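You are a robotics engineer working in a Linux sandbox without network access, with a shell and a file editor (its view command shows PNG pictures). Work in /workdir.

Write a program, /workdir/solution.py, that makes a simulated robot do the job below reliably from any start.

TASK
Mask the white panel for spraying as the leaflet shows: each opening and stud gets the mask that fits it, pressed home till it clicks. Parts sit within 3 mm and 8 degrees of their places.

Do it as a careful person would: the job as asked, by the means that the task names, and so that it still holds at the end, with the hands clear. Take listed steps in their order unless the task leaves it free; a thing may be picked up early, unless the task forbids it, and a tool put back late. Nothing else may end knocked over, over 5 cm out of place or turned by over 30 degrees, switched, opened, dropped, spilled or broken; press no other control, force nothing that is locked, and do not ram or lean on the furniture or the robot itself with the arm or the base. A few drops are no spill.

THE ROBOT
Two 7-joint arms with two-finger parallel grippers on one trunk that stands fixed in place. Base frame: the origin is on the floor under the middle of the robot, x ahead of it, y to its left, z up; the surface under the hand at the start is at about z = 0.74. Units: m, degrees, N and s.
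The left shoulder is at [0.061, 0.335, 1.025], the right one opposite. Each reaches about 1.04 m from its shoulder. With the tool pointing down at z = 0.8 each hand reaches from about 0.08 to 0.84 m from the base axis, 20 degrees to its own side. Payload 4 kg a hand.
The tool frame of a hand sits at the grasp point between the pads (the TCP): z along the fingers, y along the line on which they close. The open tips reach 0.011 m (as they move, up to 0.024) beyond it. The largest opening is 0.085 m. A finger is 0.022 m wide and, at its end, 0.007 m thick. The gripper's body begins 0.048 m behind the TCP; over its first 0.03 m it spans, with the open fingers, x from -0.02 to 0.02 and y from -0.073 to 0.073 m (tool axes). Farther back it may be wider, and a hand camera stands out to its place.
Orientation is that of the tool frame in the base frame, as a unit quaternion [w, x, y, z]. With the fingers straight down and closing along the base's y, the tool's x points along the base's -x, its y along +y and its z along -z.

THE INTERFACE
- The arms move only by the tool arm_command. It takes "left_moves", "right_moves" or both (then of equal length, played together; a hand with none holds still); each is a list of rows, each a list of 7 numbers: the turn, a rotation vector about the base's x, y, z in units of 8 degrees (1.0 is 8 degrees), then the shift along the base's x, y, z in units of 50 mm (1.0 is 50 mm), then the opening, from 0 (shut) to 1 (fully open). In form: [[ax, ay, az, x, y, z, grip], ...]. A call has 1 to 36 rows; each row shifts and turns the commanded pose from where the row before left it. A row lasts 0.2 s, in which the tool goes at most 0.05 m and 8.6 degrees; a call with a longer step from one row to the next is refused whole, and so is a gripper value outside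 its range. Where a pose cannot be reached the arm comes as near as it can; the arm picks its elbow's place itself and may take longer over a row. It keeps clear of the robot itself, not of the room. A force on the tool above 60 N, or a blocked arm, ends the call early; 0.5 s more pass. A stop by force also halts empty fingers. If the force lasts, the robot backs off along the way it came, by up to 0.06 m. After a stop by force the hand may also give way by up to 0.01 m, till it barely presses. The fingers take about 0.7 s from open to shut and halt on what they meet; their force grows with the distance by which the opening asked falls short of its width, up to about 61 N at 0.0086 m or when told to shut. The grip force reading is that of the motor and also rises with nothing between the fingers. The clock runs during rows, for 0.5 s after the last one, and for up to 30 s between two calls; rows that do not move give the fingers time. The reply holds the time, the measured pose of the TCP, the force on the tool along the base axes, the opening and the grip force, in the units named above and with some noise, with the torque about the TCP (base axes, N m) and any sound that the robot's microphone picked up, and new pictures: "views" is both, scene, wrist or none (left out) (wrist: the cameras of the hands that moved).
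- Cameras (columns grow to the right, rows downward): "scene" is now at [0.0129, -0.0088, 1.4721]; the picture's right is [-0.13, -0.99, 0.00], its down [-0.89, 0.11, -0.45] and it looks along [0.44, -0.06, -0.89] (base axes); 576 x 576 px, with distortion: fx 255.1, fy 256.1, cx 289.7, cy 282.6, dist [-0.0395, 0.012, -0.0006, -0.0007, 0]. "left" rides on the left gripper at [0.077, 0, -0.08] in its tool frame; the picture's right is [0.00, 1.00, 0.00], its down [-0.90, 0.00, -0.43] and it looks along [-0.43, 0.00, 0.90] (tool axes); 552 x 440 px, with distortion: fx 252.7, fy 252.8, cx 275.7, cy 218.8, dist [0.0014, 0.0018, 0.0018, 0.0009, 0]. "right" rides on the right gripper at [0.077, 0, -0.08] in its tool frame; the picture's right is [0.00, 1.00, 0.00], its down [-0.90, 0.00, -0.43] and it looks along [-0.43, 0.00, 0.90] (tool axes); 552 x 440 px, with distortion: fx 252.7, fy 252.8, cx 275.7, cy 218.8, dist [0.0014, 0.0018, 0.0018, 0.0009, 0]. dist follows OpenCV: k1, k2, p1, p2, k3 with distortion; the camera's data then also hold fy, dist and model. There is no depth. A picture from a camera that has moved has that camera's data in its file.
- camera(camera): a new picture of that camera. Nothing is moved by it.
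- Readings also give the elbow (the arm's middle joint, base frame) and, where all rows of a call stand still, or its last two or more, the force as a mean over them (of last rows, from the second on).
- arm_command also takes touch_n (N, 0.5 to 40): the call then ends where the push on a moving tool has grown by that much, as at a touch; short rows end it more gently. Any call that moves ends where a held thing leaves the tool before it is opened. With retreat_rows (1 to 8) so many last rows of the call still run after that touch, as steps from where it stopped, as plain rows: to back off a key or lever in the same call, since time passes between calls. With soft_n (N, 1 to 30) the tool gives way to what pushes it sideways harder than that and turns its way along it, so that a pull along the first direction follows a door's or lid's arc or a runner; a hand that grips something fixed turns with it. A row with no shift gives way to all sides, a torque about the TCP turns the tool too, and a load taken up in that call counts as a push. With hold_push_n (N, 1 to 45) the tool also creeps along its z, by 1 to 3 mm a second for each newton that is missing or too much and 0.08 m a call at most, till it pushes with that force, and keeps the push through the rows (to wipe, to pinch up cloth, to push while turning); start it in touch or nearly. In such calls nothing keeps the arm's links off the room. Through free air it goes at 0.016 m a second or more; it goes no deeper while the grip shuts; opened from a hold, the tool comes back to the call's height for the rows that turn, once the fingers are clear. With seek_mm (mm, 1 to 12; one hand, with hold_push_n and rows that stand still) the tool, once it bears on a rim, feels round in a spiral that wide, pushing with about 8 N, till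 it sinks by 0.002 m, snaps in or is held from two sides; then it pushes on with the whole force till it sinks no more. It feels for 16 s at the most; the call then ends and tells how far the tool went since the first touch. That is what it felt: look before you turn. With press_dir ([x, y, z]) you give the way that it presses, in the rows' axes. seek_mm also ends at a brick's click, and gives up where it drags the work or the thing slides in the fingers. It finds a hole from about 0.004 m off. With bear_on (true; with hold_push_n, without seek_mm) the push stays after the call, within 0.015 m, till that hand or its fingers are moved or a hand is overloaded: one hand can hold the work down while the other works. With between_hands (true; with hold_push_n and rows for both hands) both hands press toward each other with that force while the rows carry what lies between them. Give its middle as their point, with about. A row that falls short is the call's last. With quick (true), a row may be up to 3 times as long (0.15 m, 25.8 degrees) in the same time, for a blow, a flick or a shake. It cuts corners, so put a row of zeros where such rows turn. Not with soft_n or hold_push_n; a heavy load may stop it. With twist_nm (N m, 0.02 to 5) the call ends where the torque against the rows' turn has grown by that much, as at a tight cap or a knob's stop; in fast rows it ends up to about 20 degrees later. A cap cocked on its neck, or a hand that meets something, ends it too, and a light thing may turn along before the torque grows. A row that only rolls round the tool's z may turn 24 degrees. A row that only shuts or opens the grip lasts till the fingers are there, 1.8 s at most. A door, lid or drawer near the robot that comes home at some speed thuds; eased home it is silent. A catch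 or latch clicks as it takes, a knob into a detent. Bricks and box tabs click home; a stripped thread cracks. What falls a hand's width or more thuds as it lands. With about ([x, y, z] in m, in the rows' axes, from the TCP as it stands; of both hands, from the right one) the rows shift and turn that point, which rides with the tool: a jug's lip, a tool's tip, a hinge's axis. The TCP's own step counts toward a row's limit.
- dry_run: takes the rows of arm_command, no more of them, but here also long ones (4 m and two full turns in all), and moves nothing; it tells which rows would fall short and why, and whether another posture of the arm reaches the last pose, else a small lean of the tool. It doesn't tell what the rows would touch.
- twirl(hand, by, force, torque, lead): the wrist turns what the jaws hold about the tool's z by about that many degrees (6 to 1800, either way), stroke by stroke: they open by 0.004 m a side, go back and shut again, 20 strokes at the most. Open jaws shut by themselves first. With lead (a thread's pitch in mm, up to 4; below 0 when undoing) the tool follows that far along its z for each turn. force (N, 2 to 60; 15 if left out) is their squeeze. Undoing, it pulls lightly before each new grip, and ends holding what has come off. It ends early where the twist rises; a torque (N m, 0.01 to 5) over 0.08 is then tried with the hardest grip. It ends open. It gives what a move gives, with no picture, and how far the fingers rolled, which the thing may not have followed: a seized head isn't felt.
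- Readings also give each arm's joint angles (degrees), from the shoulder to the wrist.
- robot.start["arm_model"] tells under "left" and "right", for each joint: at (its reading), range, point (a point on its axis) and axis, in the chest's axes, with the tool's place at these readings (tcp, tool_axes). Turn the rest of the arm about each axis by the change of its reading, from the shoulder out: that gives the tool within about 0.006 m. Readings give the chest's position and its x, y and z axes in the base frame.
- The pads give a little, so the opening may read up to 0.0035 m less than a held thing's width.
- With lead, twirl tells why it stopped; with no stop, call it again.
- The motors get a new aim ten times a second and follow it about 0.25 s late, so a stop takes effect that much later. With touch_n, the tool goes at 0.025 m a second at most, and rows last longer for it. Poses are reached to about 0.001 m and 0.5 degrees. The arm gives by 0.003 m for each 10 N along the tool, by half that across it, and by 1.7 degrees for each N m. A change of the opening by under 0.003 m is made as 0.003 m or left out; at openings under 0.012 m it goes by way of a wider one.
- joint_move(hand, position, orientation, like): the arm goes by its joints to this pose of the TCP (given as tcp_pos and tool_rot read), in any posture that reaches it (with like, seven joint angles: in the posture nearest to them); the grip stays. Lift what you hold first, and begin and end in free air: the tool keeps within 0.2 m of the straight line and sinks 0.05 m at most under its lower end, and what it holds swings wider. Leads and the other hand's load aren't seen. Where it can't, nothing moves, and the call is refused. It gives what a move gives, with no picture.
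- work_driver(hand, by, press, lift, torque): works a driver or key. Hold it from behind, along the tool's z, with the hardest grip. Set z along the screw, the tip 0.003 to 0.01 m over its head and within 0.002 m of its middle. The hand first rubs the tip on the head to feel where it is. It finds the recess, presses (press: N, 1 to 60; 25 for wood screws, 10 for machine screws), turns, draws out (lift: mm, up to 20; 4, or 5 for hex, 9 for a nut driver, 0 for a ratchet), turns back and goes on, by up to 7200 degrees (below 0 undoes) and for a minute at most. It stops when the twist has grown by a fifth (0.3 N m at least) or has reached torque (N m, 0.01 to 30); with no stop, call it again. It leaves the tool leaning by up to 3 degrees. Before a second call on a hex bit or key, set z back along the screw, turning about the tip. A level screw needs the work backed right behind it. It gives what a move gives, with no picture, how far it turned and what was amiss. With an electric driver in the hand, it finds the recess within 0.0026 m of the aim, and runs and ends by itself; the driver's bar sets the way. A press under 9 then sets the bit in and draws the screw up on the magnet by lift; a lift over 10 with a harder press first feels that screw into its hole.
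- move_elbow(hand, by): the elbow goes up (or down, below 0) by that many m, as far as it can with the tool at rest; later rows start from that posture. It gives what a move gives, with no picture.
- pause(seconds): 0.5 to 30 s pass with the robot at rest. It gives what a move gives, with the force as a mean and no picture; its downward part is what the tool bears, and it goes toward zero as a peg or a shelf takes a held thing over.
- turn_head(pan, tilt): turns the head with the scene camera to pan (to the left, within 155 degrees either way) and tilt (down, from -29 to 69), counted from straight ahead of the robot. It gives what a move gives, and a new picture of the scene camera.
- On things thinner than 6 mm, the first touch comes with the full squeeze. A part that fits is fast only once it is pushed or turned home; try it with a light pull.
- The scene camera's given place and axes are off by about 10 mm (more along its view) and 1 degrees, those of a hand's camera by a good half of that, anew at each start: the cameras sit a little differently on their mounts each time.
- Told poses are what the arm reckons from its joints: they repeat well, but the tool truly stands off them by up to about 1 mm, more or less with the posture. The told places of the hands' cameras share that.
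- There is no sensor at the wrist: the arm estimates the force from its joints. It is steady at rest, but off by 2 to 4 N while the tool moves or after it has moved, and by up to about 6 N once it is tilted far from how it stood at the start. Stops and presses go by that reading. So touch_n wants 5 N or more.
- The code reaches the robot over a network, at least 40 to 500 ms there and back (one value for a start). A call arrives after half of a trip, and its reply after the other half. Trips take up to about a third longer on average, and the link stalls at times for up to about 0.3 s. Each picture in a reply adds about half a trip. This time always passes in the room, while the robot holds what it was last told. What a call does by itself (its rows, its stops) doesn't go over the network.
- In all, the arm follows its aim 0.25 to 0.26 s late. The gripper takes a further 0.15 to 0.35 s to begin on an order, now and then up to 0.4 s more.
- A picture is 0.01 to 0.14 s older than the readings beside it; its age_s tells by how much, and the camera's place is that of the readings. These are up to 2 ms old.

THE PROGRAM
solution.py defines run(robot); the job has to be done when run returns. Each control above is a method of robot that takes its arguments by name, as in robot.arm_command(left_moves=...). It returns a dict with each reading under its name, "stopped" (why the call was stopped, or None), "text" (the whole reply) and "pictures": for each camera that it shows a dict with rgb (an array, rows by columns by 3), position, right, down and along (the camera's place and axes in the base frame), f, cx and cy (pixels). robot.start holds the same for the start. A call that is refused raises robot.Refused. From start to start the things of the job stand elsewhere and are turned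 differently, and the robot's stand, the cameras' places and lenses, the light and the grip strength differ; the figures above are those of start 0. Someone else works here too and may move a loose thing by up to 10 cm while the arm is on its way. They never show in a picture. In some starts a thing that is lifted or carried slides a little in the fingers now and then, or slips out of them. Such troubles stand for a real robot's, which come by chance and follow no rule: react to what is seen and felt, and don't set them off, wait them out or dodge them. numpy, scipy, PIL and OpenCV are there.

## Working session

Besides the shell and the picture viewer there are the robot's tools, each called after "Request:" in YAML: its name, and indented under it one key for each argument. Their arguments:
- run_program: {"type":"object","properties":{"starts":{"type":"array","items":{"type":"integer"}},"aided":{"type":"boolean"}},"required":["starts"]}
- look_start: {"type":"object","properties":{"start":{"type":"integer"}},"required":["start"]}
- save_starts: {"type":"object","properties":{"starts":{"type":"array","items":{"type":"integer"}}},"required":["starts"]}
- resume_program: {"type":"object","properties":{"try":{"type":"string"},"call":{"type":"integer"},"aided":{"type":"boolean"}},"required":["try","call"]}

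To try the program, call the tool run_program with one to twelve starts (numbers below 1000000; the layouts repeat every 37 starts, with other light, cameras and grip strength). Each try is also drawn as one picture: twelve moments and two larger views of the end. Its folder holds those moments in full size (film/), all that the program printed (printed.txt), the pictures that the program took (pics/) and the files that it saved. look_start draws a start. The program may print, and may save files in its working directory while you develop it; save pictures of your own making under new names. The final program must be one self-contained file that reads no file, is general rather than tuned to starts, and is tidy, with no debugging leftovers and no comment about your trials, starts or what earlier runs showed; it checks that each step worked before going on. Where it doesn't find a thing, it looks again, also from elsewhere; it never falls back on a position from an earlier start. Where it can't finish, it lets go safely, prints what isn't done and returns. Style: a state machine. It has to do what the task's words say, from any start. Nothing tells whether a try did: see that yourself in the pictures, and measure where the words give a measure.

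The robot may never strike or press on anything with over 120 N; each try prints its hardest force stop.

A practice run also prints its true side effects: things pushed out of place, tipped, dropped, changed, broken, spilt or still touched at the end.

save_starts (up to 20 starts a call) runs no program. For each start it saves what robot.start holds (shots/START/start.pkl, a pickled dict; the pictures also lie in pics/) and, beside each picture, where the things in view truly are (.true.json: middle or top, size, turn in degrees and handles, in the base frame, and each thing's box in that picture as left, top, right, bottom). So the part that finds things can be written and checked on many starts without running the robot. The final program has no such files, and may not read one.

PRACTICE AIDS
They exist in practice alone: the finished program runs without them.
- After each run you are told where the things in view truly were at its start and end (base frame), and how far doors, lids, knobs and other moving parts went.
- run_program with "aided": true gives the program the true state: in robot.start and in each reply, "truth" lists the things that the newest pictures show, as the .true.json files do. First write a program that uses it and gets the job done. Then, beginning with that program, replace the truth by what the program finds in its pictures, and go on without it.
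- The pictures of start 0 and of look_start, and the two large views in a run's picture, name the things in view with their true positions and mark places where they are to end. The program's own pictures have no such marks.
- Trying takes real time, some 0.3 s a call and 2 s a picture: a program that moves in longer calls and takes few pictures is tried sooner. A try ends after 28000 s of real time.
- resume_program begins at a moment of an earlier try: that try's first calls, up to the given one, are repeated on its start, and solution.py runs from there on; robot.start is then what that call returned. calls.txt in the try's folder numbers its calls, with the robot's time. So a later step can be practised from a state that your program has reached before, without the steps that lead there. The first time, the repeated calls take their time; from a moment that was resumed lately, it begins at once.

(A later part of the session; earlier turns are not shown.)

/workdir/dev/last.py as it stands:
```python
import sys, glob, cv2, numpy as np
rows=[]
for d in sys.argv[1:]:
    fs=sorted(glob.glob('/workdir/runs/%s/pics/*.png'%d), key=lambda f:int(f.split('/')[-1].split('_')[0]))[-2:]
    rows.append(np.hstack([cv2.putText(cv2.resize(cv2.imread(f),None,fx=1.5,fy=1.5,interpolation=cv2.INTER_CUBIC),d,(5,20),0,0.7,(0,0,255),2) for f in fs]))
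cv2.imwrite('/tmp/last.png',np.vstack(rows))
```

Request:
run_program:
  starts: [514,551,504,481,482,483,484,485,486,487,488,489]

```text
start 514: the program ran to its end; ended at 1136 s after 631 calls; force stops 0; side effects: none; picture: runs/063_start514/film.png
truly, at the start (base frame, m): window mask middle [0.566, 0.349, 0.755], turned -2.0 degrees; slot mask middle [0.595, 0.116, 0.748], turned -99.0 degrees; slot mask middle [0.757, 0.302, 0.748], turned -156.0 degrees; large masking plug middle [0.61, 0.044, 0.757], turned 177.0 degrees; medium masking plug middle [0.823, 0.122, 0.749], turned 27.0 degrees; medium masking plug middle [0.706, -0.321, 0.749], turned 29.0 degrees; masking cap middle [0.563, 0.014, 0.746], turned -49.0 degrees; masking cap middle [0.602, -0.106, 0.746], turned 31.0 degrees; masking cap middle [0.565, -0.243, 0.746], turned -145.0 degrees; small masking plug middle [0.773, 0.22, 0.75], turned -104.0 degrees; small masking plug middle [0.544, 0.1, 0.747], turned -4.0 degrees; small masking plug middle [0.577, -0.066, 0.747], turned 19.0 degrees; small masking plug middle [0.567, 0.167, 0.747], turned 58.0 degrees; sample cover middle [0.635, 0.46, 0.755], turned 0.0 degrees; brown mailer right inner wall middle [0.515, 0.543, 0.741], turned to 0.0 degrees (shut 90.0, open 0.0); brown mailer right wall top middle [0.515, 0.575, 0.741], turned to 0.0 degrees (shut 90.0, open 0.0)
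truly, at the end (base frame, m): window mask middle [0.761, 0.03, 0.79], turned -90.0 degrees; slot mask middle [0.725, -0.082, 0.79], turned 89.0 degrees; slot mask middle [0.725, 0.082, 0.79], turned -91.0 degrees; large masking plug middle [0.761, -0.044, 0.79], turned 90.0 degrees; medium masking plug middle [0.695, 0.012, 0.79], turned 102.0 degrees; medium masking plug middle [0.689, 0.052, 0.79], turned -139.0 degrees; masking cap middle [0.679, -0.058, 0.794], turned -44.0 degrees; masking cap middle [0.679, -0.024, 0.794], turned 23.0 degrees; masking cap middle [0.717, -0.038, 0.794], turned -84.0 degrees; small masking plug middle [0.773, 0.094, 0.79], turned 30.0 degrees; small masking plug middle [0.773, -0.094, 0.79], turned 152.0 degrees; small masking plug middle [0.677, 0.094, 0.79], turned 45.0 degrees; small masking plug middle [0.677, -0.094, 0.79], turned 152.0 degrees; brown mailer right inner wall middle [0.515, 0.543, 0.741], turned to 0.0 degrees (shut 90.0, open 0.0); brown mailer right wall top middle [0.515, 0.575, 0.741], turned to 0.0 degrees (shut 90.0, open 0.0); brown mailer right front ear middle [0.428, 0.614, 0.741], turned to -0.0 degrees (shut 90.0, open 0.0)
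truly, parts that move: brown mailer right inner wall turns from 90 (shut) to 0 (open) degrees: 0 at the start, 0 to 0 on the way, 0 at the end; brown mailer right wall top turns from 90 (shut) to 0 (open) degrees: 0 at the start, 0 to 0 on the way, 0 at the end; brown mailer right lid wing turns from 90 (shut) to 0 (open) degrees: 0 at the start, 0 to 0 on the way, 0 at the end; brown mailer right front ear turns from 90 (shut) to 0 (open) degrees: -0 at the start, -0 to -0 on the way, -0 at the end
seat: stopped in row 6 (right hand): the held thing left the tool; the commanded pose is now the measured one
seat: stopped in row 9 (left hand): the held thing left the tool; the commanded pose is now the measured one

start 551: the program ran to its end; ended at 932 s after 537 calls; force stops 0; side effects: none; picture: runs/063_start551/film.png
truly, at the start (base frame, m): window mask middle [0.566, 0.349, 0.755], turned -2.0 degrees; slot mask middle [0.595, 0.116, 0.748], turned -99.0 degrees; slot mask middle [0.757, 0.302, 0.748], turned -156.0 degrees; large masking plug middle [0.61, 0.044, 0.757], turned 177.0 degrees; medium masking plug middle [0.823, 0.122, 0.749], turned 27.0 degrees; medium masking plug middle [0.706, -0.321, 0.749], turned 29.0 degrees; masking cap middle [0.563, 0.014, 0.746], turned -49.0 degrees; masking cap middle [0.602, -0.106, 0.746], turned 31.0 degrees; masking cap middle [0.565, -0.243, 0.746], turned -145.0 degrees; small masking plug middle [0.773, 0.22, 0.75], turned -104.0 degrees; small masking plug middle [0.544, 0.1, 0.747], turned -4.0 degrees; small masking plug middle [0.577, -0.066, 0.747], turned 19.0 degrees; small masking plug middle [0.567, 0.167, 0.747], turned 58.0 degrees; sample cover middle [0.635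, 0.46, 0.755], turned 0.0 degrees; brown mailer right inner wall middle [0.515, 0.543, 0.741], turned to 0.0 degrees (shut 90.0, open 0.0); brown mailer right wall top middle [0.515, 0.575, 0.741], turned to 0.0 degrees (shut 90.0, open 0.0)
truly, at the end (base frame, m): window mask middle [0.761, 0.03, 0.79], turned -90.0 degrees; slot mask middle [0.725, -0.082, 0.79], turned -90.0 degrees; slot mask middle [0.725, 0.082, 0.79], turned -90.0 degrees; large masking plug middle [0.761, -0.044, 0.79], turned 59.0 degrees; medium masking plug middle [0.695, 0.012, 0.79], turned 102.0 degrees; medium masking plug middle [0.689, 0.052, 0.79], turned -161.0 degrees; masking cap middle [0.679, -0.058, 0.794], turned -15.0 degrees; masking cap middle [0.679, -0.024, 0.794], turned 9.0 degrees; masking cap middle [0.717, -0.038, 0.794], turned -150.0 degrees; small masking plug middle [0.773, 0.094, 0.79], turned -146.0 degrees; small masking plug middle [0.773, -0.094, 0.79], turned -45.0 degrees; small masking plug middle [0.677, 0.094, 0.79], turned 2.0 degrees; small masking plug middle [0.677, -0.094, 0.79], turned 137.0 degrees; brown mailer right inner wall middle [0.515, 0.543, 0.741], turned to 0.0 degrees (shut 90.0, open 0.0); brown mailer right wall top middle [0.515, 0.575, 0.741], turned to 0.0 degrees (shut 90.0, open 0.0); brown mailer right front ear middle [0.428, 0.614, 0.741], turned to -0.0 degrees (shut 90.0, open 0.0)
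truly, parts that move: brown mailer right inner wall turns from 90 (shut) to 0 (open) degrees: 0 at the start, 0 to 0 on the way, 0 at the end; brown mailer right wall top turns from 90 (shut) to 0 (open) degrees: 0 at the start, 0 to 0 on the way, 0 at the end; brown mailer right lid wing turns from 90 (shut) to 0 (open) degrees: 0 at the start, 0 to 0 on the way, 0 at the end; brown mailer right front ear turns from 90 (shut) to 0 (open) degrees: -0 at the start, -0 to -0 on the way, -0 at the end
hand over: stopped in row 6 (left hand): the held thing left the tool; the commanded pose is now the measured one

start 504: the program ran to its end; ended at 1019 s after 512 calls; force stops 0; side effects: none; picture: runs/063_start504/film.png
truly, at the start (base frame, m): window mask middle [0.474, 0.317, 0.755], turned 97.0 degrees; slot mask middle [0.45, 0.233, 0.748], turned 117.0 degrees; slot mask middle [0.464, 0.164, 0.748], turned -161.0 degrees; large masking plug middle [0.531, -0.04, 0.757], turned 176.0 degrees; medium masking plug middle [0.713, -0.278, 0.749], turned 18.0 degrees; medium masking plug middle [0.467, -0.31, 0.749], turned 152.0 degrees; masking cap middle [0.515, -0.341, 0.746], turned 139.0 degrees; masking cap middle [0.679, -0.332, 0.746], turned 13.0 degrees; masking cap middle [0.475, -0.167, 0.746], turned 77.0 degrees; small masking plug middle [0.76, 0.278, 0.747], turned -19.0 degrees; small masking plug middle [0.675, 0.216, 0.75], turned 180.0 degrees; small masking plug middle [0.591, 0.144, 0.747], turned 164.0 degrees; sample cover middle [0.535, 0.46, 0.755], turned 0.0 degrees; retaining ring middle [0.54, -0.41, 0.748], turned 90.0 degrees
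truly, at the end (base frame, m): window mask middle [0.661, 0.03, 0.79], turned 90.0 degrees; slot mask middle [0.625, -0.082, 0.79], turned -90.0 degrees; slot mask middle [0.625, 0.082, 0.79], turned -91.0 degrees; large masking plug middle [0.661, -0.044, 0.79], turned 148.0 degrees; medium masking plug middle [0.589, 0.052, 0.79], turned 138.0 degrees; medium masking plug middle [0.595, 0.012, 0.79], turned -162.0 degrees; masking cap middle [0.579, -0.058, 0.794], turned -130.0 degrees; masking cap middle [0.617, -0.038, 0.794], turned 43.0 degrees; masking cap middle [0.579, -0.024, 0.794], turned 33.0 degrees; small masking plug middle [0.673, -0.094, 0.79], turned -18.0 degrees; small masking plug middle [0.673, 0.094, 0.79], turned -74.0 degrees; small masking plug middle [0.577, -0.094, 0.79], turned 118.0 degrees; small masking plug middle [0.577, 0.094, 0.79], turned 125.0 degrees; sample cover middle [0.535, 0.46, 0.755], turned 0.0 degrees; retaining ring middle [0.54, -0.41, 0.748], turned 90.0 degrees; brown mailer right inner wall middle [0.415, 0.543, 0.741], turned to 0.0 degrees (shut 90.0, open 0.0)
truly, parts that move: brown mailer right inner wall turns from 90 (shut) to 0 (open) degrees: 0 at the start, 0 to 0 on the way, 0 at the end; brown mailer right wall top turns from 90 (shut) to 0 (open) degrees: 0 at the start, 0 to 0 on the way, 0 at the end; brown mailer right outer wall turns from 90 (shut) to 0 (open) degrees: -0 at the start, -0 to -0 on the way, -0 at the end

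start 481: the program ran to its end; ended at 1002 s after 515 calls; force stops 0; side effects: none; picture: runs/063_start481/film.png
truly, at the start (base frame, m): window mask middle [0.461, 0.229, 0.755], turned -7.0 degrees; slot mask middle [0.573, 0.2, 0.748], turned 142.0 degrees; slot mask middle [0.462, -0.034, 0.748], turned 155.0 degrees; large masking plug middle [0.517, -0.2, 0.757], turned -166.0 degrees; medium masking plug middle [0.481, -0.298, 0.749], turned 148.0 degrees; medium masking plug middle [0.455, -0.448, 0.749], turned -46.0 degrees; masking cap middle [0.46, -0.358, 0.746], turned 169.0 degrees; masking cap middle [0.433, -0.228, 0.746], turned -61.0 degrees; masking cap middle [0.624, -0.272, 0.76], turned 42.0 degrees; small masking plug middle [0.461, 0.048, 0.747], turned -74.0 degrees; small masking plug middle [0.687, 0.24, 0.747], turned 166.0 degrees; small masking plug middle [0.498, -0.08, 0.747], turned 177.0 degrees; small masking plug middle [0.441, -0.134, 0.747], turned -179.0 degrees; retaining ring middle [0.54, -0.51, 0.748], turned 90.0 degrees; clogged nozzle middle [0.65, -0.537, 0.762], turned 90.0 degrees; air cap middle [0.54, -0.59, 0.758], turned -90.0 degrees
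truly, at the end (base frame, m): window mask middle [0.661, -0.07, 0.79], turned 90.0 degrees; slot mask middle [0.625, -0.182, 0.79], turned -90.0 degrees; slot mask middle [0.625, -0.018, 0.79], turned 90.0 degrees; large masking plug middle [0.661, -0.144, 0.79], turned -75.0 degrees; medium masking plug middle [0.595, -0.088, 0.79], turned -16.0 degrees; medium masking plug middle [0.589, -0.048, 0.79], turned -131.0 degrees; masking cap middle [0.579, -0.124, 0.794], turned -160.0 degrees; masking cap middle [0.617, -0.138, 0.794], turned 160.0 degrees; masking cap middle [0.579, -0.158, 0.794], turned 18.0 degrees; small masking plug middle [0.577, -0.006, 0.79], turned -32.0 degrees; small masking plug middle [0.673, -0.194, 0.79], turned 143.0 degrees; small masking plug middle [0.577, -0.194, 0.79], turned 140.0 degrees; small masking plug middle [0.673, -0.006, 0.79], turned -149.0 degrees; brown mailer right inner wall middle [0.415, 0.443, 0.741], turned to 0.0 degrees (shut 90.0, open 0.0); brown mailer right wall top middle [0.415, 0.475, 0.741], turned to 0.0 degrees (shut 90.0, open 0.0); brown mailer right outer wall middle [0.415, 0.508, 0.741], turned to -0.0 degrees (shut 90.0, open 0.0)
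truly, parts that move: brown mailer right inner wall turns from 90 (shut) to 0 (open) degrees: 0 at the start, 0 to 0 on the way, 0 at the end; brown mailer right wall top turns from 90 (shut) to 0 (open) degrees: 0 at the start, 0 to 0 on the way, 0 at the end; brown mailer right outer wall turns from 90 (shut) to 0 (open) degrees: -0 at the start, -0 to -0 on the way, -0 at the end

start 482: the program ran to its end; ended at 1229 s after 649 calls; force stops 0; side effects: none; picture: runs/063_start482/film.png
truly, at the start (base frame, m): window mask middle [0.44, 0.268, 0.755], turned 116.0 degrees; slot mask middle [0.458, 0.144, 0.748], turned 4.0 degrees; slot mask middle [0.605, 0.326, 0.748], turned 130.0 degrees; large masking plug middle [0.704, -0.35, 0.757], turned -23.0 degrees; medium masking plug middle [0.534, -0.127, 0.749], turned -128.0 degrees; medium masking plug middle [0.496, -0.056, 0.749], turned -93.0 degrees; masking cap middle [0.492, -0.291, 0.746], turned -74.0 degrees; masking cap middle [0.529, 0.001, 0.746], turned -156.0 degrees; masking cap middle [0.47, -0.105, 0.746], turned -61.0 degrees; small masking plug middle [0.537, 0.099, 0.747], turned 71.0 degrees; small masking plug middle [0.539, 0.062, 0.747], turned 109.0 degrees; small masking plug middle [0.468, 0.06, 0.747], turned 179.0 degrees; small masking plug middle [0.505, 0.292, 0.747], turned 145.0 degrees; leaflet middle [0.82, 0.07, 0.873], turned -93.0 degrees; retaining ring middle [0.54, -0.41, 0.748], turned 90.0 degrees; sample cover middle [0.535, 0.46, 0.755], turned 0.0 degrees
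truly, at the end (base frame, m): window mask middle [0.661, 0.03, 0.79], turned 90.0 degrees; slot mask middle [0.625, -0.082, 0.79], turned -90.0 degrees; slot mask middle [0.625, 0.082, 0.79], turned -91.0 degrees; large masking plug middle [0.661, -0.044, 0.79], turned 9.0 degrees; medium masking plug middle [0.589, 0.052, 0.79], turned 137.0 degrees; medium masking plug middle [0.595, 0.012, 0.79], turned -133.0 degrees; masking cap middle [0.579, -0.058, 0.794], turned 171.0 degrees; masking cap middle [0.579, -0.024, 0.794], turned 128.0 degrees; masking cap middle [0.617, -0.038, 0.794], turned -128.0 degrees; small masking plug middle [0.673, 0.094, 0.79], turned -160.0 degrees; small masking plug middle [0.577, -0.094, 0.79], turned -133.0 degrees; small masking plug middle [0.673, -0.094, 0.79], turned 165.0 degrees; small masking plug middle [0.577, 0.094, 0.79], turned -17.0 degrees; sample cover middle [0.535, 0.46, 0.755], turned 0.0 degrees; retaining ring middle [0.54, -0.41, 0.748], turned 90.0 degrees; brown mailer right inner wall middle [0.415, 0.543, 0.741], turned to 0.0 degrees (shut 90.0, open 0.0)
truly, parts that move: brown mailer right inner wall turns from 90 (shut) to 0 (open) degrees: 0 at the start, 0 to 0 on the way, 0 at the end; brown mailer right wall top turns from 90 (shut) to 0 (open) degrees: 0 at the start, 0 to 0 on the way, 0 at the end; brown mailer right lid wing turns from 90 (shut) to 0 (open) degrees: 0 at the start, 0 to 0 on the way, 0 at the end
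hand over: stopped in row 12 (right hand): the held thing left the tool; the commanded pose is now the measured one
pick: the fingers missed the small plug
pick: the fingers missed the small plug
hand over: stopped in row 6 (right hand): the held thing left the tool; the commanded pose is now the measured one

start 483: the program ran to its end; ended at 1190 s after 635 calls; force stops 0; side effects: none; picture: runs/063_start483/film.png
truly, at the start (base frame, m): window mask middle [0.397, 0.103, 0.755], turned 58.0 degrees; slot mask middle [0.611, 0.196, 0.748], turned 74.0 degrees; slot mask middle [0.743, 0.172, 0.748], turned -60.0 degrees; large masking plug middle [0.419, -0.272, 0.757], turned -31.0 degrees; medium masking plug middle [0.479, -0.07, 0.749], turned 41.0 degrees; medium masking plug middle [0.404, -0.36, 0.749], turned -127.0 degrees; masking cap middle [0.423, -0.112, 0.746], turned -151.0 degrees; masking cap middle [0.629, -0.391, 0.746], turned -93.0 degrees; masking cap middle [0.562, -0.285, 0.76], turned -21.0 degrees; small masking plug middle [0.684, 0.215, 0.747], turned 6.0 degrees; small masking plug middle [0.45, -0.157, 0.747], turned -63.0 degrees; small masking plug middle [0.503, 0.197, 0.747], turned -42.0 degrees; small masking plug middle [0.483, 0.025, 0.747], turned 126.0 degrees; sample cover middle [0.485, 0.36, 0.755], turned 0.0 degrees; leaflet middle [0.79, -0.145, 0.873], turned -90.0 degrees; retaining ring middle [0.49, -0.51, 0.748], turned 90.0 degrees
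truly, at the end (base frame, m): window mask middle [0.611, -0.07, 0.79], turned -90.0 degrees; slot mask middle [0.575, -0.182, 0.79], turned -90.0 degrees; slot mask middle [0.575, -0.018, 0.79], turned -90.0 degrees; large masking plug middle [0.611, -0.144, 0.79], turned 121.0 degrees; medium masking plug middle [0.545, -0.088, 0.79], turned -44.0 degrees; medium masking plug middle [0.539, -0.048, 0.79], turned -14.0 degrees; masking cap middle [0.529, -0.124, 0.794], turned -172.0 degrees; masking cap middle [0.567, -0.138, 0.794], turned -178.0 degrees; masking cap middle [0.529, -0.158, 0.794], turned -170.0 degrees; small masking plug middle [0.623, -0.194, 0.79], turned -43.0 degrees; small masking plug middle [0.623, -0.006, 0.79], turned -176.0 degrees; small masking plug middle [0.527, -0.006, 0.79], turned 155.0 degrees; small masking plug middle [0.527, -0.194, 0.79], turned 170.0 degrees; sample cover middle [0.485, 0.36, 0.755], turned 0.0 degrees; brown mailer right inner wall middle [0.365, 0.443, 0.741], turned to 0.0 degrees (shut 90.0, open 0.0); brown mailer right wall top middle [0.365, 0.475, 0.741], turned to 0.0 degrees (shut 90.0, open 0.0)
truly, parts that move: brown mailer right inner wall turns from 90 (shut) to 0 (open) degrees: 0 at the start, 0 to 0 on the way, 0 at the end; brown mailer right wall top turns from 90 (shut) to 0 (open) degrees: 0 at the start, 0 to 0 on the way, 0 at the end
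hand over: stopped in row 25 (right hand): the held thing left the tool; the commanded pose is now the measured one
hand over: stopped in row 16 (right hand): the held thing left the tool; the commanded pose is now the measured one
seat: stopped in row 6 (right hand): the held thing left the tool; the commanded pose is now the measured one

start 484: the program ran to its end; ended at 1365 s after 642 calls; force stops 0; side effects: none; picture: runs/063_start484/film.png
truly, at the start (base frame, m): window mask middle [0.794, 0.329, 0.755], turned 118.0 degrees; slot mask middle [0.401, 0.363, 0.748], turned -68.0 degrees; slot mask middle [0.571, 0.389, 0.748], turned 29.0 degrees; large masking plug middle [0.621, -0.101, 0.757], turned -6.0 degrees; medium masking plug middle [0.572, -0.291, 0.749], turned -17.0 degrees; medium masking plug middle [0.395, -0.232, 0.749], turned -162.0 degrees; masking cap middle [0.514, -0.28, 0.746], turned -3.0 degrees; masking cap middle [0.634, -0.253, 0.746], turned -178.0 degrees; masking cap middle [0.43, 0.089, 0.746], turned -47.0 degrees; small masking plug middle [0.405, 0.214, 0.747], turned -39.0 degrees; small masking plug middle [0.414, -0.07, 0.747], turned -5.0 degrees; small masking plug middle [0.474, -0.036, 0.747], turned 104.0 degrees; small masking plug middle [0.481, 0.349, 0.747], turned 29.0 degrees; sample cover middle [0.485, 0.51, 0.755], turned 0.0 degrees; retaining ring middle [0.49, -0.36, 0.748], turned 90.0 degrees; leaflet middle [0.781, 0.058, 0.873], turned -91.0 degrees
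truly, at the end (base frame, m): window mask middle [0.611, 0.08, 0.79], turned -90.0 degrees; slot mask middle [0.575, 0.132, 0.79], turned 91.0 degrees; slot mask middle [0.575, -0.032, 0.79], turned -90.0 degrees; large masking plug middle [0.611, 0.006, 0.79], turned 139.0 degrees; medium masking plug middle [0.545, 0.062, 0.79], turned 14.0 degrees; medium masking plug middle [0.539, 0.102, 0.79], turned 114.0 degrees; masking cap middle [0.529, 0.026, 0.794], turned 26.0 degrees; masking cap middle [0.529, -0.008, 0.794], turned 171.0 degrees; masking cap middle [0.567, 0.012, 0.794], turned -24.0 degrees; small masking plug middle [0.623, -0.044, 0.79], turned -26.0 degrees; small masking plug middle [0.623, 0.144, 0.79], turned -152.0 degrees; small masking plug middle [0.527, 0.144, 0.79], turned 59.0 degrees; small masking plug middle [0.527, -0.044, 0.79], turned 137.0 degrees; air cap middle [0.49, -0.44, 0.758], turned -90.0 degrees; retaining ring middle [0.49, -0.36, 0.748], turned 90.0 degrees; sample cover middle [0.485, 0.51, 0.755], turned 0.0 degrees
truly, parts that move: brown mailer right inner wall turns from 90 (shut) to 0 (open) degrees: 0 at the start, 0 to 0 on the way, 0 at the end; brown mailer right lid wing turns from 90 (shut) to 0 (open) degrees: 0 at the start, 0 to 0 on the way, 0 at the end; brown mailer right back ear turns from 90 (shut) to 0 (open) degrees: 0 at the start, 0 to 0 on the way, 0 at the end; brown mailer right wall top turns from 90 (shut) to 0 (open) degrees: 0 at the start, 0 to 0 on the way, 0 at the end
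pick: the fingers missed the slot mask
seat: stopped in row 5 (right hand): the held thing left the tool; the commanded pose is now the measured one
seat: stopped in row 19 (right hand): the held thing left the tool; the commanded pose is now the measured one
set down: stopped in row 7 (left hand): the held thing left the tool; the commanded pose is now the measured one

start 485: the program ran to its end; ended at 1105 s after 597 calls; force stops 0; side effects: none; picture: runs/063_start485/film.png
truly, at the start (base frame, m): window mask middle [0.555, 0.178, 0.755], turned -90.0 degrees; slot mask middle [0.631, -0.026, 0.748], turned -125.0 degrees; slot mask middle [0.732, 0.264, 0.748], turned -24.0 degrees; large masking plug middle [0.735, -0.373, 0.757], turned -75.0 degrees; medium masking plug middle [0.638, -0.355, 0.749], turned -117.0 degrees; medium masking plug middle [0.615, -0.137, 0.749], turned 176.0 degrees; masking cap middle [0.546, -0.328, 0.746], turned 157.0 degrees; masking cap middle [0.82, -0.301, 0.746], turned 84.0 degrees; masking cap middle [0.627, -0.077, 0.746], turned -105.0 degrees; small masking plug middle [0.53, 0.025, 0.747], turned 82.0 degrees; small masking plug middle [0.573, 0.095, 0.747], turned -103.0 degrees; small masking plug middle [0.573, -0.078, 0.747], turned -116.0 degrees; small masking plug middle [0.581, 0.049, 0.747], turned -12.0 degrees; sample cover middle [0.635, 0.41, 0.755], turned 0.0 degrees; brown mailer right inner wall middle [0.515, 0.494, 0.741], turned to 0.0 degrees (shut 90.0, open 0.0)
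truly, at the end (base frame, m): window mask middle [0.761, -0.02, 0.79], turned 90.0 degrees; slot mask middle [0.725, -0.132, 0.79], turned -90.0 degrees; slot mask middle [0.725, 0.032, 0.79], turned 90.0 degrees; large masking plug middle [0.761, -0.094, 0.79], turned -148.0 degrees; medium masking plug middle [0.695, -0.038, 0.79], turned 15.0 degrees; medium masking plug middle [0.689, 0.002, 0.79], turned -157.0 degrees; masking cap middle [0.679, -0.074, 0.794], turned -174.0 degrees; masking cap middle [0.717, -0.088, 0.794], turned 171.0 degrees; masking cap middle [0.679, -0.108, 0.794], turned 129.0 degrees; small masking plug middle [0.773, -0.144, 0.79], turned 165.0 degrees; small masking plug middle [0.677, 0.044, 0.79], turned -165.0 degrees; small masking plug middle [0.773, 0.044, 0.79], turned -178.0 degrees; brown mailer right inner wall middle [0.515, 0.494, 0.741], turned to 0.0 degrees (shut 90.0, open 0.0); brown mailer right front ear middle [0.428, 0.564, 0.741], turned to -0.0 degrees (shut 90.0, open 0.0); brown mailer right wall top middle [0.515, 0.525, 0.741], turned to 0.0 degrees (shut 90.0, open 0.0); brown mailer right outer wall middle [0.515, 0.558, 0.741], turned to -0.0 degrees (shut 90.0, open 0.0)
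truly, parts that move: brown mailer right inner wall turns from 90 (shut) to 0 (open) degrees: 0 at the start, 0 to 0 on the way, 0 at the end; brown mailer right front ear turns from 90 (shut) to 0 (open) degrees: -0 at the start, -0 to -0 on the way, -0 at the end; brown mailer right lid wing turns from 90 (shut) to 0 (open) degrees: 0 at the start, 0 to 0 on the way, 0 at the end; brown mailer right back ear turns from 90 (shut) to 0 (open) degrees: 0 at the start, 0 to 0 on the way, 0 at the end; brown mailer front wall turns from 90 (shut) to 0 (open) degrees: 0 at the start, 0 to 0 on the way, 0 at the end; brown mailer right wall top turns from 90 (shut) to 0 (open) degrees: 0 at the start, 0 to 0 on the way, 0 at the end; brown mailer right outer wall turns from 90 (shut) to 0 (open) degrees: -0 at the start, -0 to -0 on the way, -0 at the end
seat: stopped in row 16 (right hand): the held thing left the tool; the commanded pose is now the measured one

start 486: the program ran to its end; ended at 1147 s after 584 calls; force stops 0; side effects: none; picture: runs/063_start486/film.png
truly, at the start (base frame, m): window mask middle [0.486, 0.332, 0.755], turned 39.0 degrees; slot mask middle [0.403, 0.102, 0.748], turned 110.0 degrees; slot mask middle [0.713, 0.323, 0.748], turned 171.0 degrees; large masking plug middle [0.434, -0.267, 0.757], turned -130.0 degrees; medium masking plug middle [0.481, 0.052, 0.749], turned -57.0 degrees; medium masking plug middle [0.427, -0.102, 0.749], turned 30.0 degrees; masking cap middle [0.612, -0.148, 0.746], turned -81.0 degrees; masking cap middle [0.455, -0.021, 0.746], turned 180.0 degrees; masking cap middle [0.537, -0.158, 0.746], turned 0.0 degrees; small masking plug middle [0.479, 0.11, 0.747],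 turned 121.0 degrees; small masking plug middle [0.483, -0.032, 0.747], turned 137.0 degrees; small masking plug middle [0.387, 0.197, 0.747], turned -133.0 degrees; small masking plug middle [0.666, 0.206, 0.747], turned 52.0 degrees; retaining ring middle [0.49, -0.41, 0.748], turned 90.0 degrees; clogged nozzle middle [0.6, -0.437, 0.762], turned 90.0 degrees; leaflet middle [0.784, 0.0, 0.873], turned -90.0 degrees
truly, at the end (base frame, m): window mask middle [0.611, 0.03, 0.79], turned 90.0 degrees; slot mask middle [0.575, -0.082, 0.79], turned -91.0 degrees; slot mask middle [0.575, 0.082, 0.79], turned -91.0 degrees; large masking plug middle [0.611, -0.044, 0.79], turned 17.0 degrees; medium masking plug middle [0.539, 0.052, 0.79], turned -40.0 degrees; medium masking plug middle [0.545, 0.012, 0.79], turned 16.0 degrees; masking cap middle [0.529, -0.024, 0.794], turned 81.0 degrees; masking cap middle [0.567, -0.038, 0.794], turned 170.0 degrees; masking cap middle [0.529, -0.058, 0.794], turned 135.0 degrees; small masking plug middle [0.527, 0.094, 0.79], turned 163.0 degrees; small masking plug middle [0.527, -0.094, 0.79], turned 138.0 degrees; small masking plug middle [0.623, -0.094, 0.79], turned -31.0 degrees; small masking plug middle [0.623, 0.094, 0.79], turned 112.0 degrees; sample cover middle [0.485, 0.46, 0.755], turned 0.0 degrees; retaining ring middle [0.49, -0.41, 0.748], turned 90.0 degrees; air cap middle [0.49, -0.49, 0.758], turned -90.0 degrees
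truly, parts that move: brown mailer right inner wall turns from 90 (shut) to 0 (open) degrees: 0 at the start, 0 to 0 on the way, 0 at the end; brown mailer right wall top turns from 90 (shut) to 0 (open) degrees: 0 at the start, 0 to 0 on the way, 0 at the end
set down: stopped in row 10 (right hand): the held thing left the tool; the commanded pose is now the measured one
pick: the small plug slipped as it was lifted
hand over: stopped in row 15 (right hand): the held thing left the tool; the commanded pose is now the measured one

start 487: the program ran to its end; ended at 1022 s after 541 calls; force stops 0; side effects: none; picture: runs/063_start487/film.png
truly, at the start (base frame, m): window mask middle [0.728, 0.293, 0.755], turned 89.0 degrees; slot mask middle [0.421, 0.31, 0.748], turned 23.0 degrees; slot mask middle [0.458, -0.072, 0.748], turned 75.0 degrees; large masking plug middle [0.653, -0.156, 0.758], turned -113.0 degrees; medium masking plug middle [0.66, -0.069, 0.749], turned 53.0 degrees; medium masking plug middle [0.528, -0.299, 0.749], turned 11.0 degrees; masking cap middle [0.406, -0.229, 0.746], turned 0.0 degrees; masking cap middle [0.656, -0.293, 0.746], turned -129.0 degrees; masking cap middle [0.447, -0.017, 0.746], turned 171.0 degrees; small masking plug middle [0.443, 0.02, 0.747], turned -65.0 degrees; small masking plug middle [0.492, 0.29, 0.747], turned 163.0 degrees; small masking plug middle [0.394, 0.013, 0.747], turned 47.0 degrees; small masking plug middle [0.379, 0.171, 0.747], turned -76.0 degrees; retaining ring middle [0.49, -0.41, 0.748], turned 90.0 degrees; clogged nozzle middle [0.6, -0.437, 0.762], turned 90.0 degrees
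truly, at the end (base frame, m): window mask middle [0.611, 0.03, 0.79], turned 90.0 degrees; slot mask middle [0.575, -0.082, 0.79], turned -90.0 degrees; slot mask middle [0.575, 0.082, 0.79], turned 90.0 degrees; large masking plug middle [0.611, -0.044, 0.79], turned 135.0 degrees; medium masking plug middle [0.539, 0.052, 0.79], turned -137.0 degrees; medium masking plug middle [0.545, 0.012, 0.79], turned 28.0 degrees; masking cap middle [0.567, -0.038, 0.794], turned -162.0 degrees; masking cap middle [0.529, -0.058, 0.794], turned 129.0 degrees; masking cap middle [0.529, -0.024, 0.794], turned 170.0 degrees; small masking plug middle [0.623, -0.094, 0.79], turned -23.0 degrees; small masking plug middle [0.623, 0.094, 0.79], turned -144.0 degrees; small masking plug middle [0.527, 0.094, 0.79], turned 147.0 degrees; small masking plug middle [0.527, -0.094, 0.79], turned -33.0 degrees; sample cover middle [0.485, 0.46, 0.755], turned 0.0 degrees; retaining ring middle [0.49, -0.41, 0.748], turned 90.0 degrees; air cap middle [0.49, -0.49, 0.758], turned -90.0 degrees
truly, parts that move: brown mailer right inner wall turns from 90 (shut) to 0 (open) degrees: 0 at the start, 0 to 0 on the way, 0 at the end; brown mailer right wall top turns from 90 (shut) to 0 (open) degrees: 0 at the start, 0 to 0 on the way, 0 at the end
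seat: the cap didn't go in

start 488: the program ran to its end; ended at 1022 s after 535 calls; force stops 0; side effects: none; picture: runs/063_start488/film.png
truly, at the start (base frame, m): window mask middle [0.722, 0.318, 0.755], turned 78.0 degrees; slot mask middle [0.659, 0.302, 0.748], turned 51.0 degrees; slot mask middle [0.707, 0.156, 0.748], turned 20.0 degrees; large masking plug middle [0.465, 0.019, 0.757], turned -179.0 degrees; medium masking plug middle [0.537, -0.031, 0.749], turned 115.0 degrees; medium masking plug middle [0.465, -0.144, 0.749], turned -106.0 degrees; masking cap middle [0.61, -0.317, 0.746], turned 106.0 degrees; masking cap middle [0.716, 0.041, 0.746], turned -65.0 degrees; masking cap middle [0.435, -0.235, 0.746], turned -167.0 degrees; small masking plug middle [0.525, 0.027, 0.747], turned -160.0 degrees; small masking plug middle [0.479, 0.243, 0.747], turned 17.0 degrees; small masking plug middle [0.593, 0.332, 0.747], turned 97.0 degrees; small masking plug middle [0.433, 0.242, 0.747], turned 124.0 degrees; sample cover middle [0.535, 0.46, 0.755], turned 0.0 degrees; brown mailer right inner wall middle [0.415, 0.543, 0.741], turned to 0.0 degrees (shut 90.0, open 0.0); retaining ring middle [0.54, -0.41, 0.748], turned 90.0 degrees
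truly, at the end (base frame, m): window mask middle [0.661, 0.03, 0.79], turned 90.0 degrees; slot mask middle [0.625, -0.082, 0.79], turned -90.0 degrees; slot mask middle [0.625, 0.082, 0.79], turned 90.0 degrees; large masking plug middle [0.661, -0.044, 0.79], turned 36.0 degrees; medium masking plug middle [0.589, 0.052, 0.79], turned -161.0 degrees; medium masking plug middle [0.595, 0.012, 0.79], turned -149.0 degrees; masking cap middle [0.617, -0.038, 0.794], turned -39.0 degrees; masking cap middle [0.579, -0.058, 0.794], turned -83.0 degrees; masking cap middle [0.579, -0.024, 0.794], turned -164.0 degrees; small masking plug middle [0.673, 0.094, 0.79], turned 131.0 degrees; small masking plug middle [0.673, -0.094, 0.79], turned 149.0 degrees; small masking plug middle [0.577, 0.094, 0.79], turned 148.0 degrees; small masking plug middle [0.577, -0.094, 0.79], turned 147.0 degrees; sample cover middle [0.535, 0.46, 0.755], turned 0.0 degrees; retaining ring middle [0.54, -0.41, 0.748], turned 90.0 degrees; brown mailer right inner wall middle [0.415, 0.543, 0.741], turned to 0.0 degrees (shut 90.0, open 0.0)
truly, parts that move: brown mailer right inner wall turns from 90 (shut) to 0 (open) degrees: 0 at the start, 0 to 0 on the way, 0 at the end; brown mailer right wall top turns from 90 (shut) to 0 (open) degrees: 0 at the start, 0 to 0 on the way, 0 at the end; brown mailer right lid wing turns from 90 (shut) to 0 (open) degrees: 0 at the start, 0 to 0 on the way, 0 at the end; brown mailer right outer wall turns from 90 (shut) to 0 (open) degrees: -0 at the start, -0 to -0 on the way, -0 at the end
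pick: the fingers missed the small plug

start 489: the program ran to its end; ended at 1348 s after 583 calls; force stops 0; side effects: none; picture: runs/063_start489/film.png
truly, at the start (base frame, m): window mask middle [0.771, 0.307, 0.755], turned -112.0 degrees; slot mask middle [0.486, 0.066, 0.748], turned -157.0 degrees; slot mask middle [0.644, 0.303, 0.748], turned 63.0 degrees; large masking plug middle [0.657, -0.294, 0.758], turned -9.0 degrees; medium masking plug middle [0.451, -0.035, 0.749], turned -31.0 degrees; medium masking plug middle [0.487, -0.303, 0.749], turned 157.0 degrees; masking cap middle [0.505, -0.086, 0.746], turned 4.0 degrees; masking cap middle [0.509, -0.016, 0.746], turned 175.0 degrees; masking cap middle [0.515, -0.197, 0.76], turned -169.0 degrees; small masking plug middle [0.44, 0.173, 0.747], turned -171.0 degrees; small masking plug middle [0.67, 0.204, 0.753], turned 72.0 degrees; small masking plug middle [0.656, 0.14, 0.747], turned 76.0 degrees; small masking plug middle [0.599, 0.158, 0.747], turned -12.0 degrees; retaining ring middle [0.54, -0.41, 0.748], turned 90.0 degrees; clogged nozzle middle [0.65, -0.437, 0.762], turned 90.0 degrees; sample cover middle [0.535, 0.46, 0.755], turned 0.0 degrees
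truly, at the end (base frame, m): window mask middle [0.661, 0.03, 0.79], turned 90.0 degrees; slot mask middle [0.625, -0.082, 0.79], turned -91.0 degrees; slot mask middle [0.625, 0.082, 0.79], turned 90.0 degrees; large masking plug middle [0.661, -0.044, 0.79], turned 46.0 degrees; medium masking plug middle [0.595, 0.012, 0.79], turned -150.0 degrees; medium masking plug middle [0.589, 0.052, 0.79], turned -121.0 degrees; masking cap middle [0.617, -0.038, 0.794], turned -157.0 degrees; masking cap middle [0.579, -0.024, 0.794], turned -170.0 degrees; masking cap middle [0.579, -0.058, 0.794], turned -81.0 degrees; small masking plug middle [0.673, -0.094, 0.79], turned 61.0 degrees; small masking plug middle [0.673, 0.094, 0.79], turned 129.0 degrees; small masking plug middle [0.577, -0.094, 0.79], turned -163.0 degrees; small masking plug middle [0.577, 0.094, 0.79], turned -163.0 degrees; sample cover middle [0.535, 0.46, 0.755], turned 0.0 degrees; retaining ring middle [0.54, -0.41, 0.748], turned 90.0 degrees; brown mailer right inner wall middle [0.415, 0.543, 0.741], turned to 0.0 degrees (shut 90.0, open 0.0)
truly, parts that move: brown mailer right inner wall turns from 90 (shut) to 0 (open) degrees: 0 at the start, 0 to 0 on the way, 0 at the end; brown mailer right wall top turns from 90 (shut) to 0 (open) degrees: 0 at the start, 0 to 0 on the way, 0 at the end
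pick: the fingers missed the cap
```

```bash
cd /workdir && python dev/last.py 063_start485; cat runs/063_*/printed.txt | sed 's/stopped in row [0-9]* ([a-z]* hand): //; s/; the commanded.*//' | sort | uniq -c
```

```text
      6 hand over: the held thing left the tool
      1 pick: the fingers missed the cap
      1 pick: the fingers missed the slot mask
      3 pick: the fingers missed the small plug
      1 pick: the small plug slipped as it was lifted
      1 seat: the cap didn't go in
      6 seat: the held thing left the tool
      2 set down: the held thing left the tool
```

View /tmp/last.png

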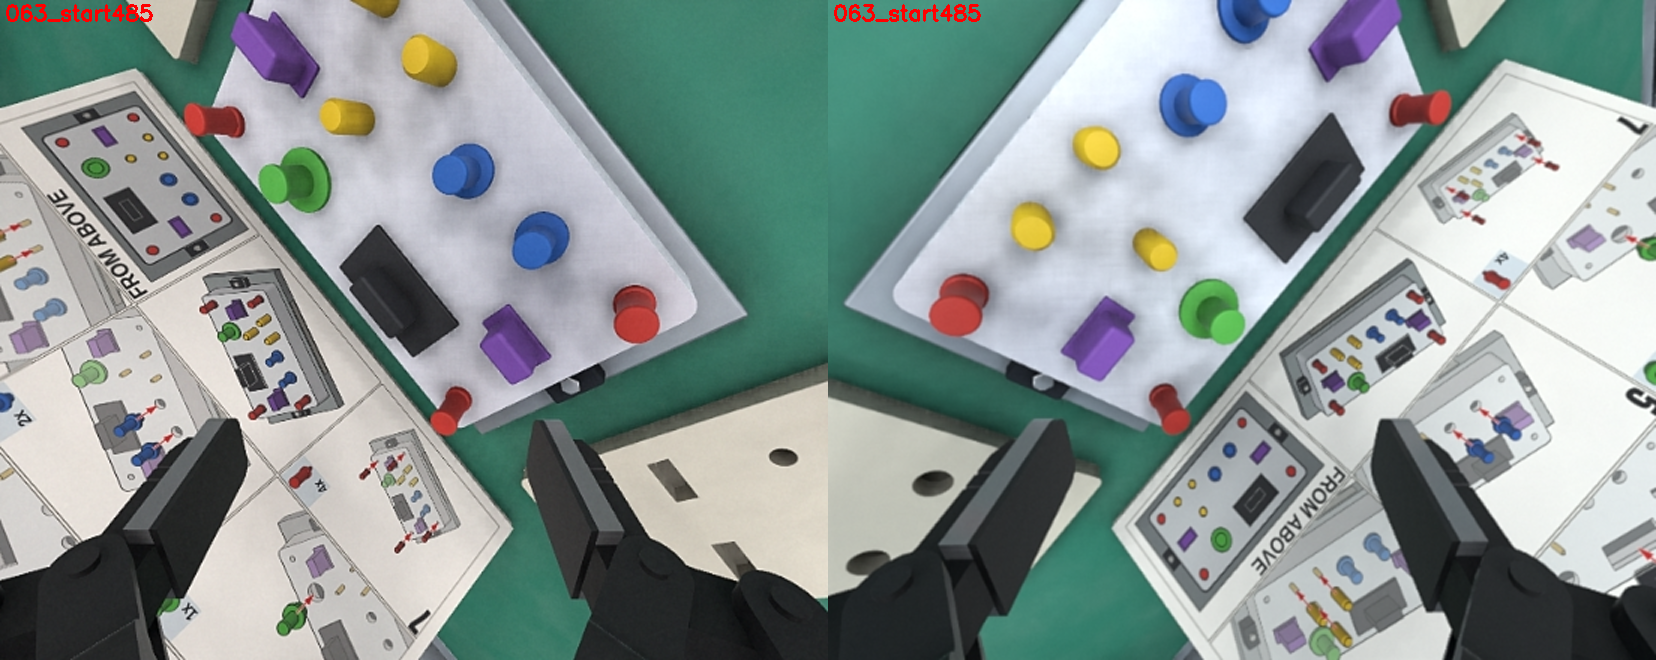

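```bash
cd /workdir && cmp solution.py dev/final_v6.py && echo same && wc -l solution.py && python -m py_compile solution.py && grep -n -i -E "open\(|pickle|imwrite|imread|truth|np\.load|np\.save|trace|debug|start [0-9]|try [0-9]|TODO" solution.py; ls; sed -n 1,60p solution.py
```

```text
same
2275 solution.py
499:class Trace:
534:        trace = Trace(view, image, panel, marks, reach, list(solids) + view.grippers)
537:            return np.concatenate([soften(trace.errors(base @ nudge(x), panel), 0.15 * reach) / 0.5, x / slack])
540:    errors = trace.errors(view.camera, panel)
542:    J = np.column_stack([trace.errors(view.camera @ nudge(1e-5 * e), panel) - errors for e in np.eye(6)])[agree] / 1e-5
555:def trace_pads(views, reach):
558:    return Trace(views[0], image, views[0].tool, PAD_MARKS, reach, dimmest=0)
572:        for trace in pads:
573:            out.append(soften(trace.errors(trace.view.told @ mounts[trace.view.hand], trace.view.tool), 1))
595:        pads = [trace_pads([view for view in views if view.hand is hand], pad_reach) for hand in hands if pad_reach]
__pycache__
dev
pics
runs
shots
solution.py
src
start0
"""Masks the white panel for spraying, in the leaflet's order.

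The hand cameras are calibrated on the panel, and the masks are found by fitting their shapes to the pictures. Each is
taken up, passed to the other hand if its handle isn't free, lined up over its place and pressed home till it clicks.
"""

import itertools
from collections import namedtuple
from contextlib import suppress
from enum import Enum, auto
from functools import lru_cache

import cv2
import numpy as np
from scipy.ndimage import binary_fill_holes, gaussian_filter1d, map_coordinates
from scipy.spatial import ConvexHull
from scipy.spatial.transform import Rotation

MM = 1e-3
X, Y, Z = np.eye(3)
TABLE_Z = 0.74


# ---------------------------------------------------------------- rigid motions

def norm(v):
    return float(np.linalg.norm(v))


def unit(v):
    return np.asarray(v, float) / norm(v)


def spin(rotvec):
    return cv2.Rodrigues(np.asarray(rotvec, float))[0]


def turn(axis, degrees):
    return spin(unit(axis) * np.radians(degrees))


def rotvec(R):
    return Rotation.from_matrix(R).as_rotvec()


def angle(a, b):
    return float(np.degrees(np.arccos(np.clip(unit(a) @ unit(b), -1, 1))))


def swing(a, b):
    """The shortest rotation that takes direction a to direction b."""
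    axis = np.cross(a, b)
    if norm(axis) < 1e-9:
        axis = np.cross(a, X if abs(unit(a)[0]) < 0.9 else Y)
    return turn(axis, angle(a, b))


def axes(z, x):
    """The orientation with this z axis and an x axis as near to x as can be."""
    z = unit(z)
```

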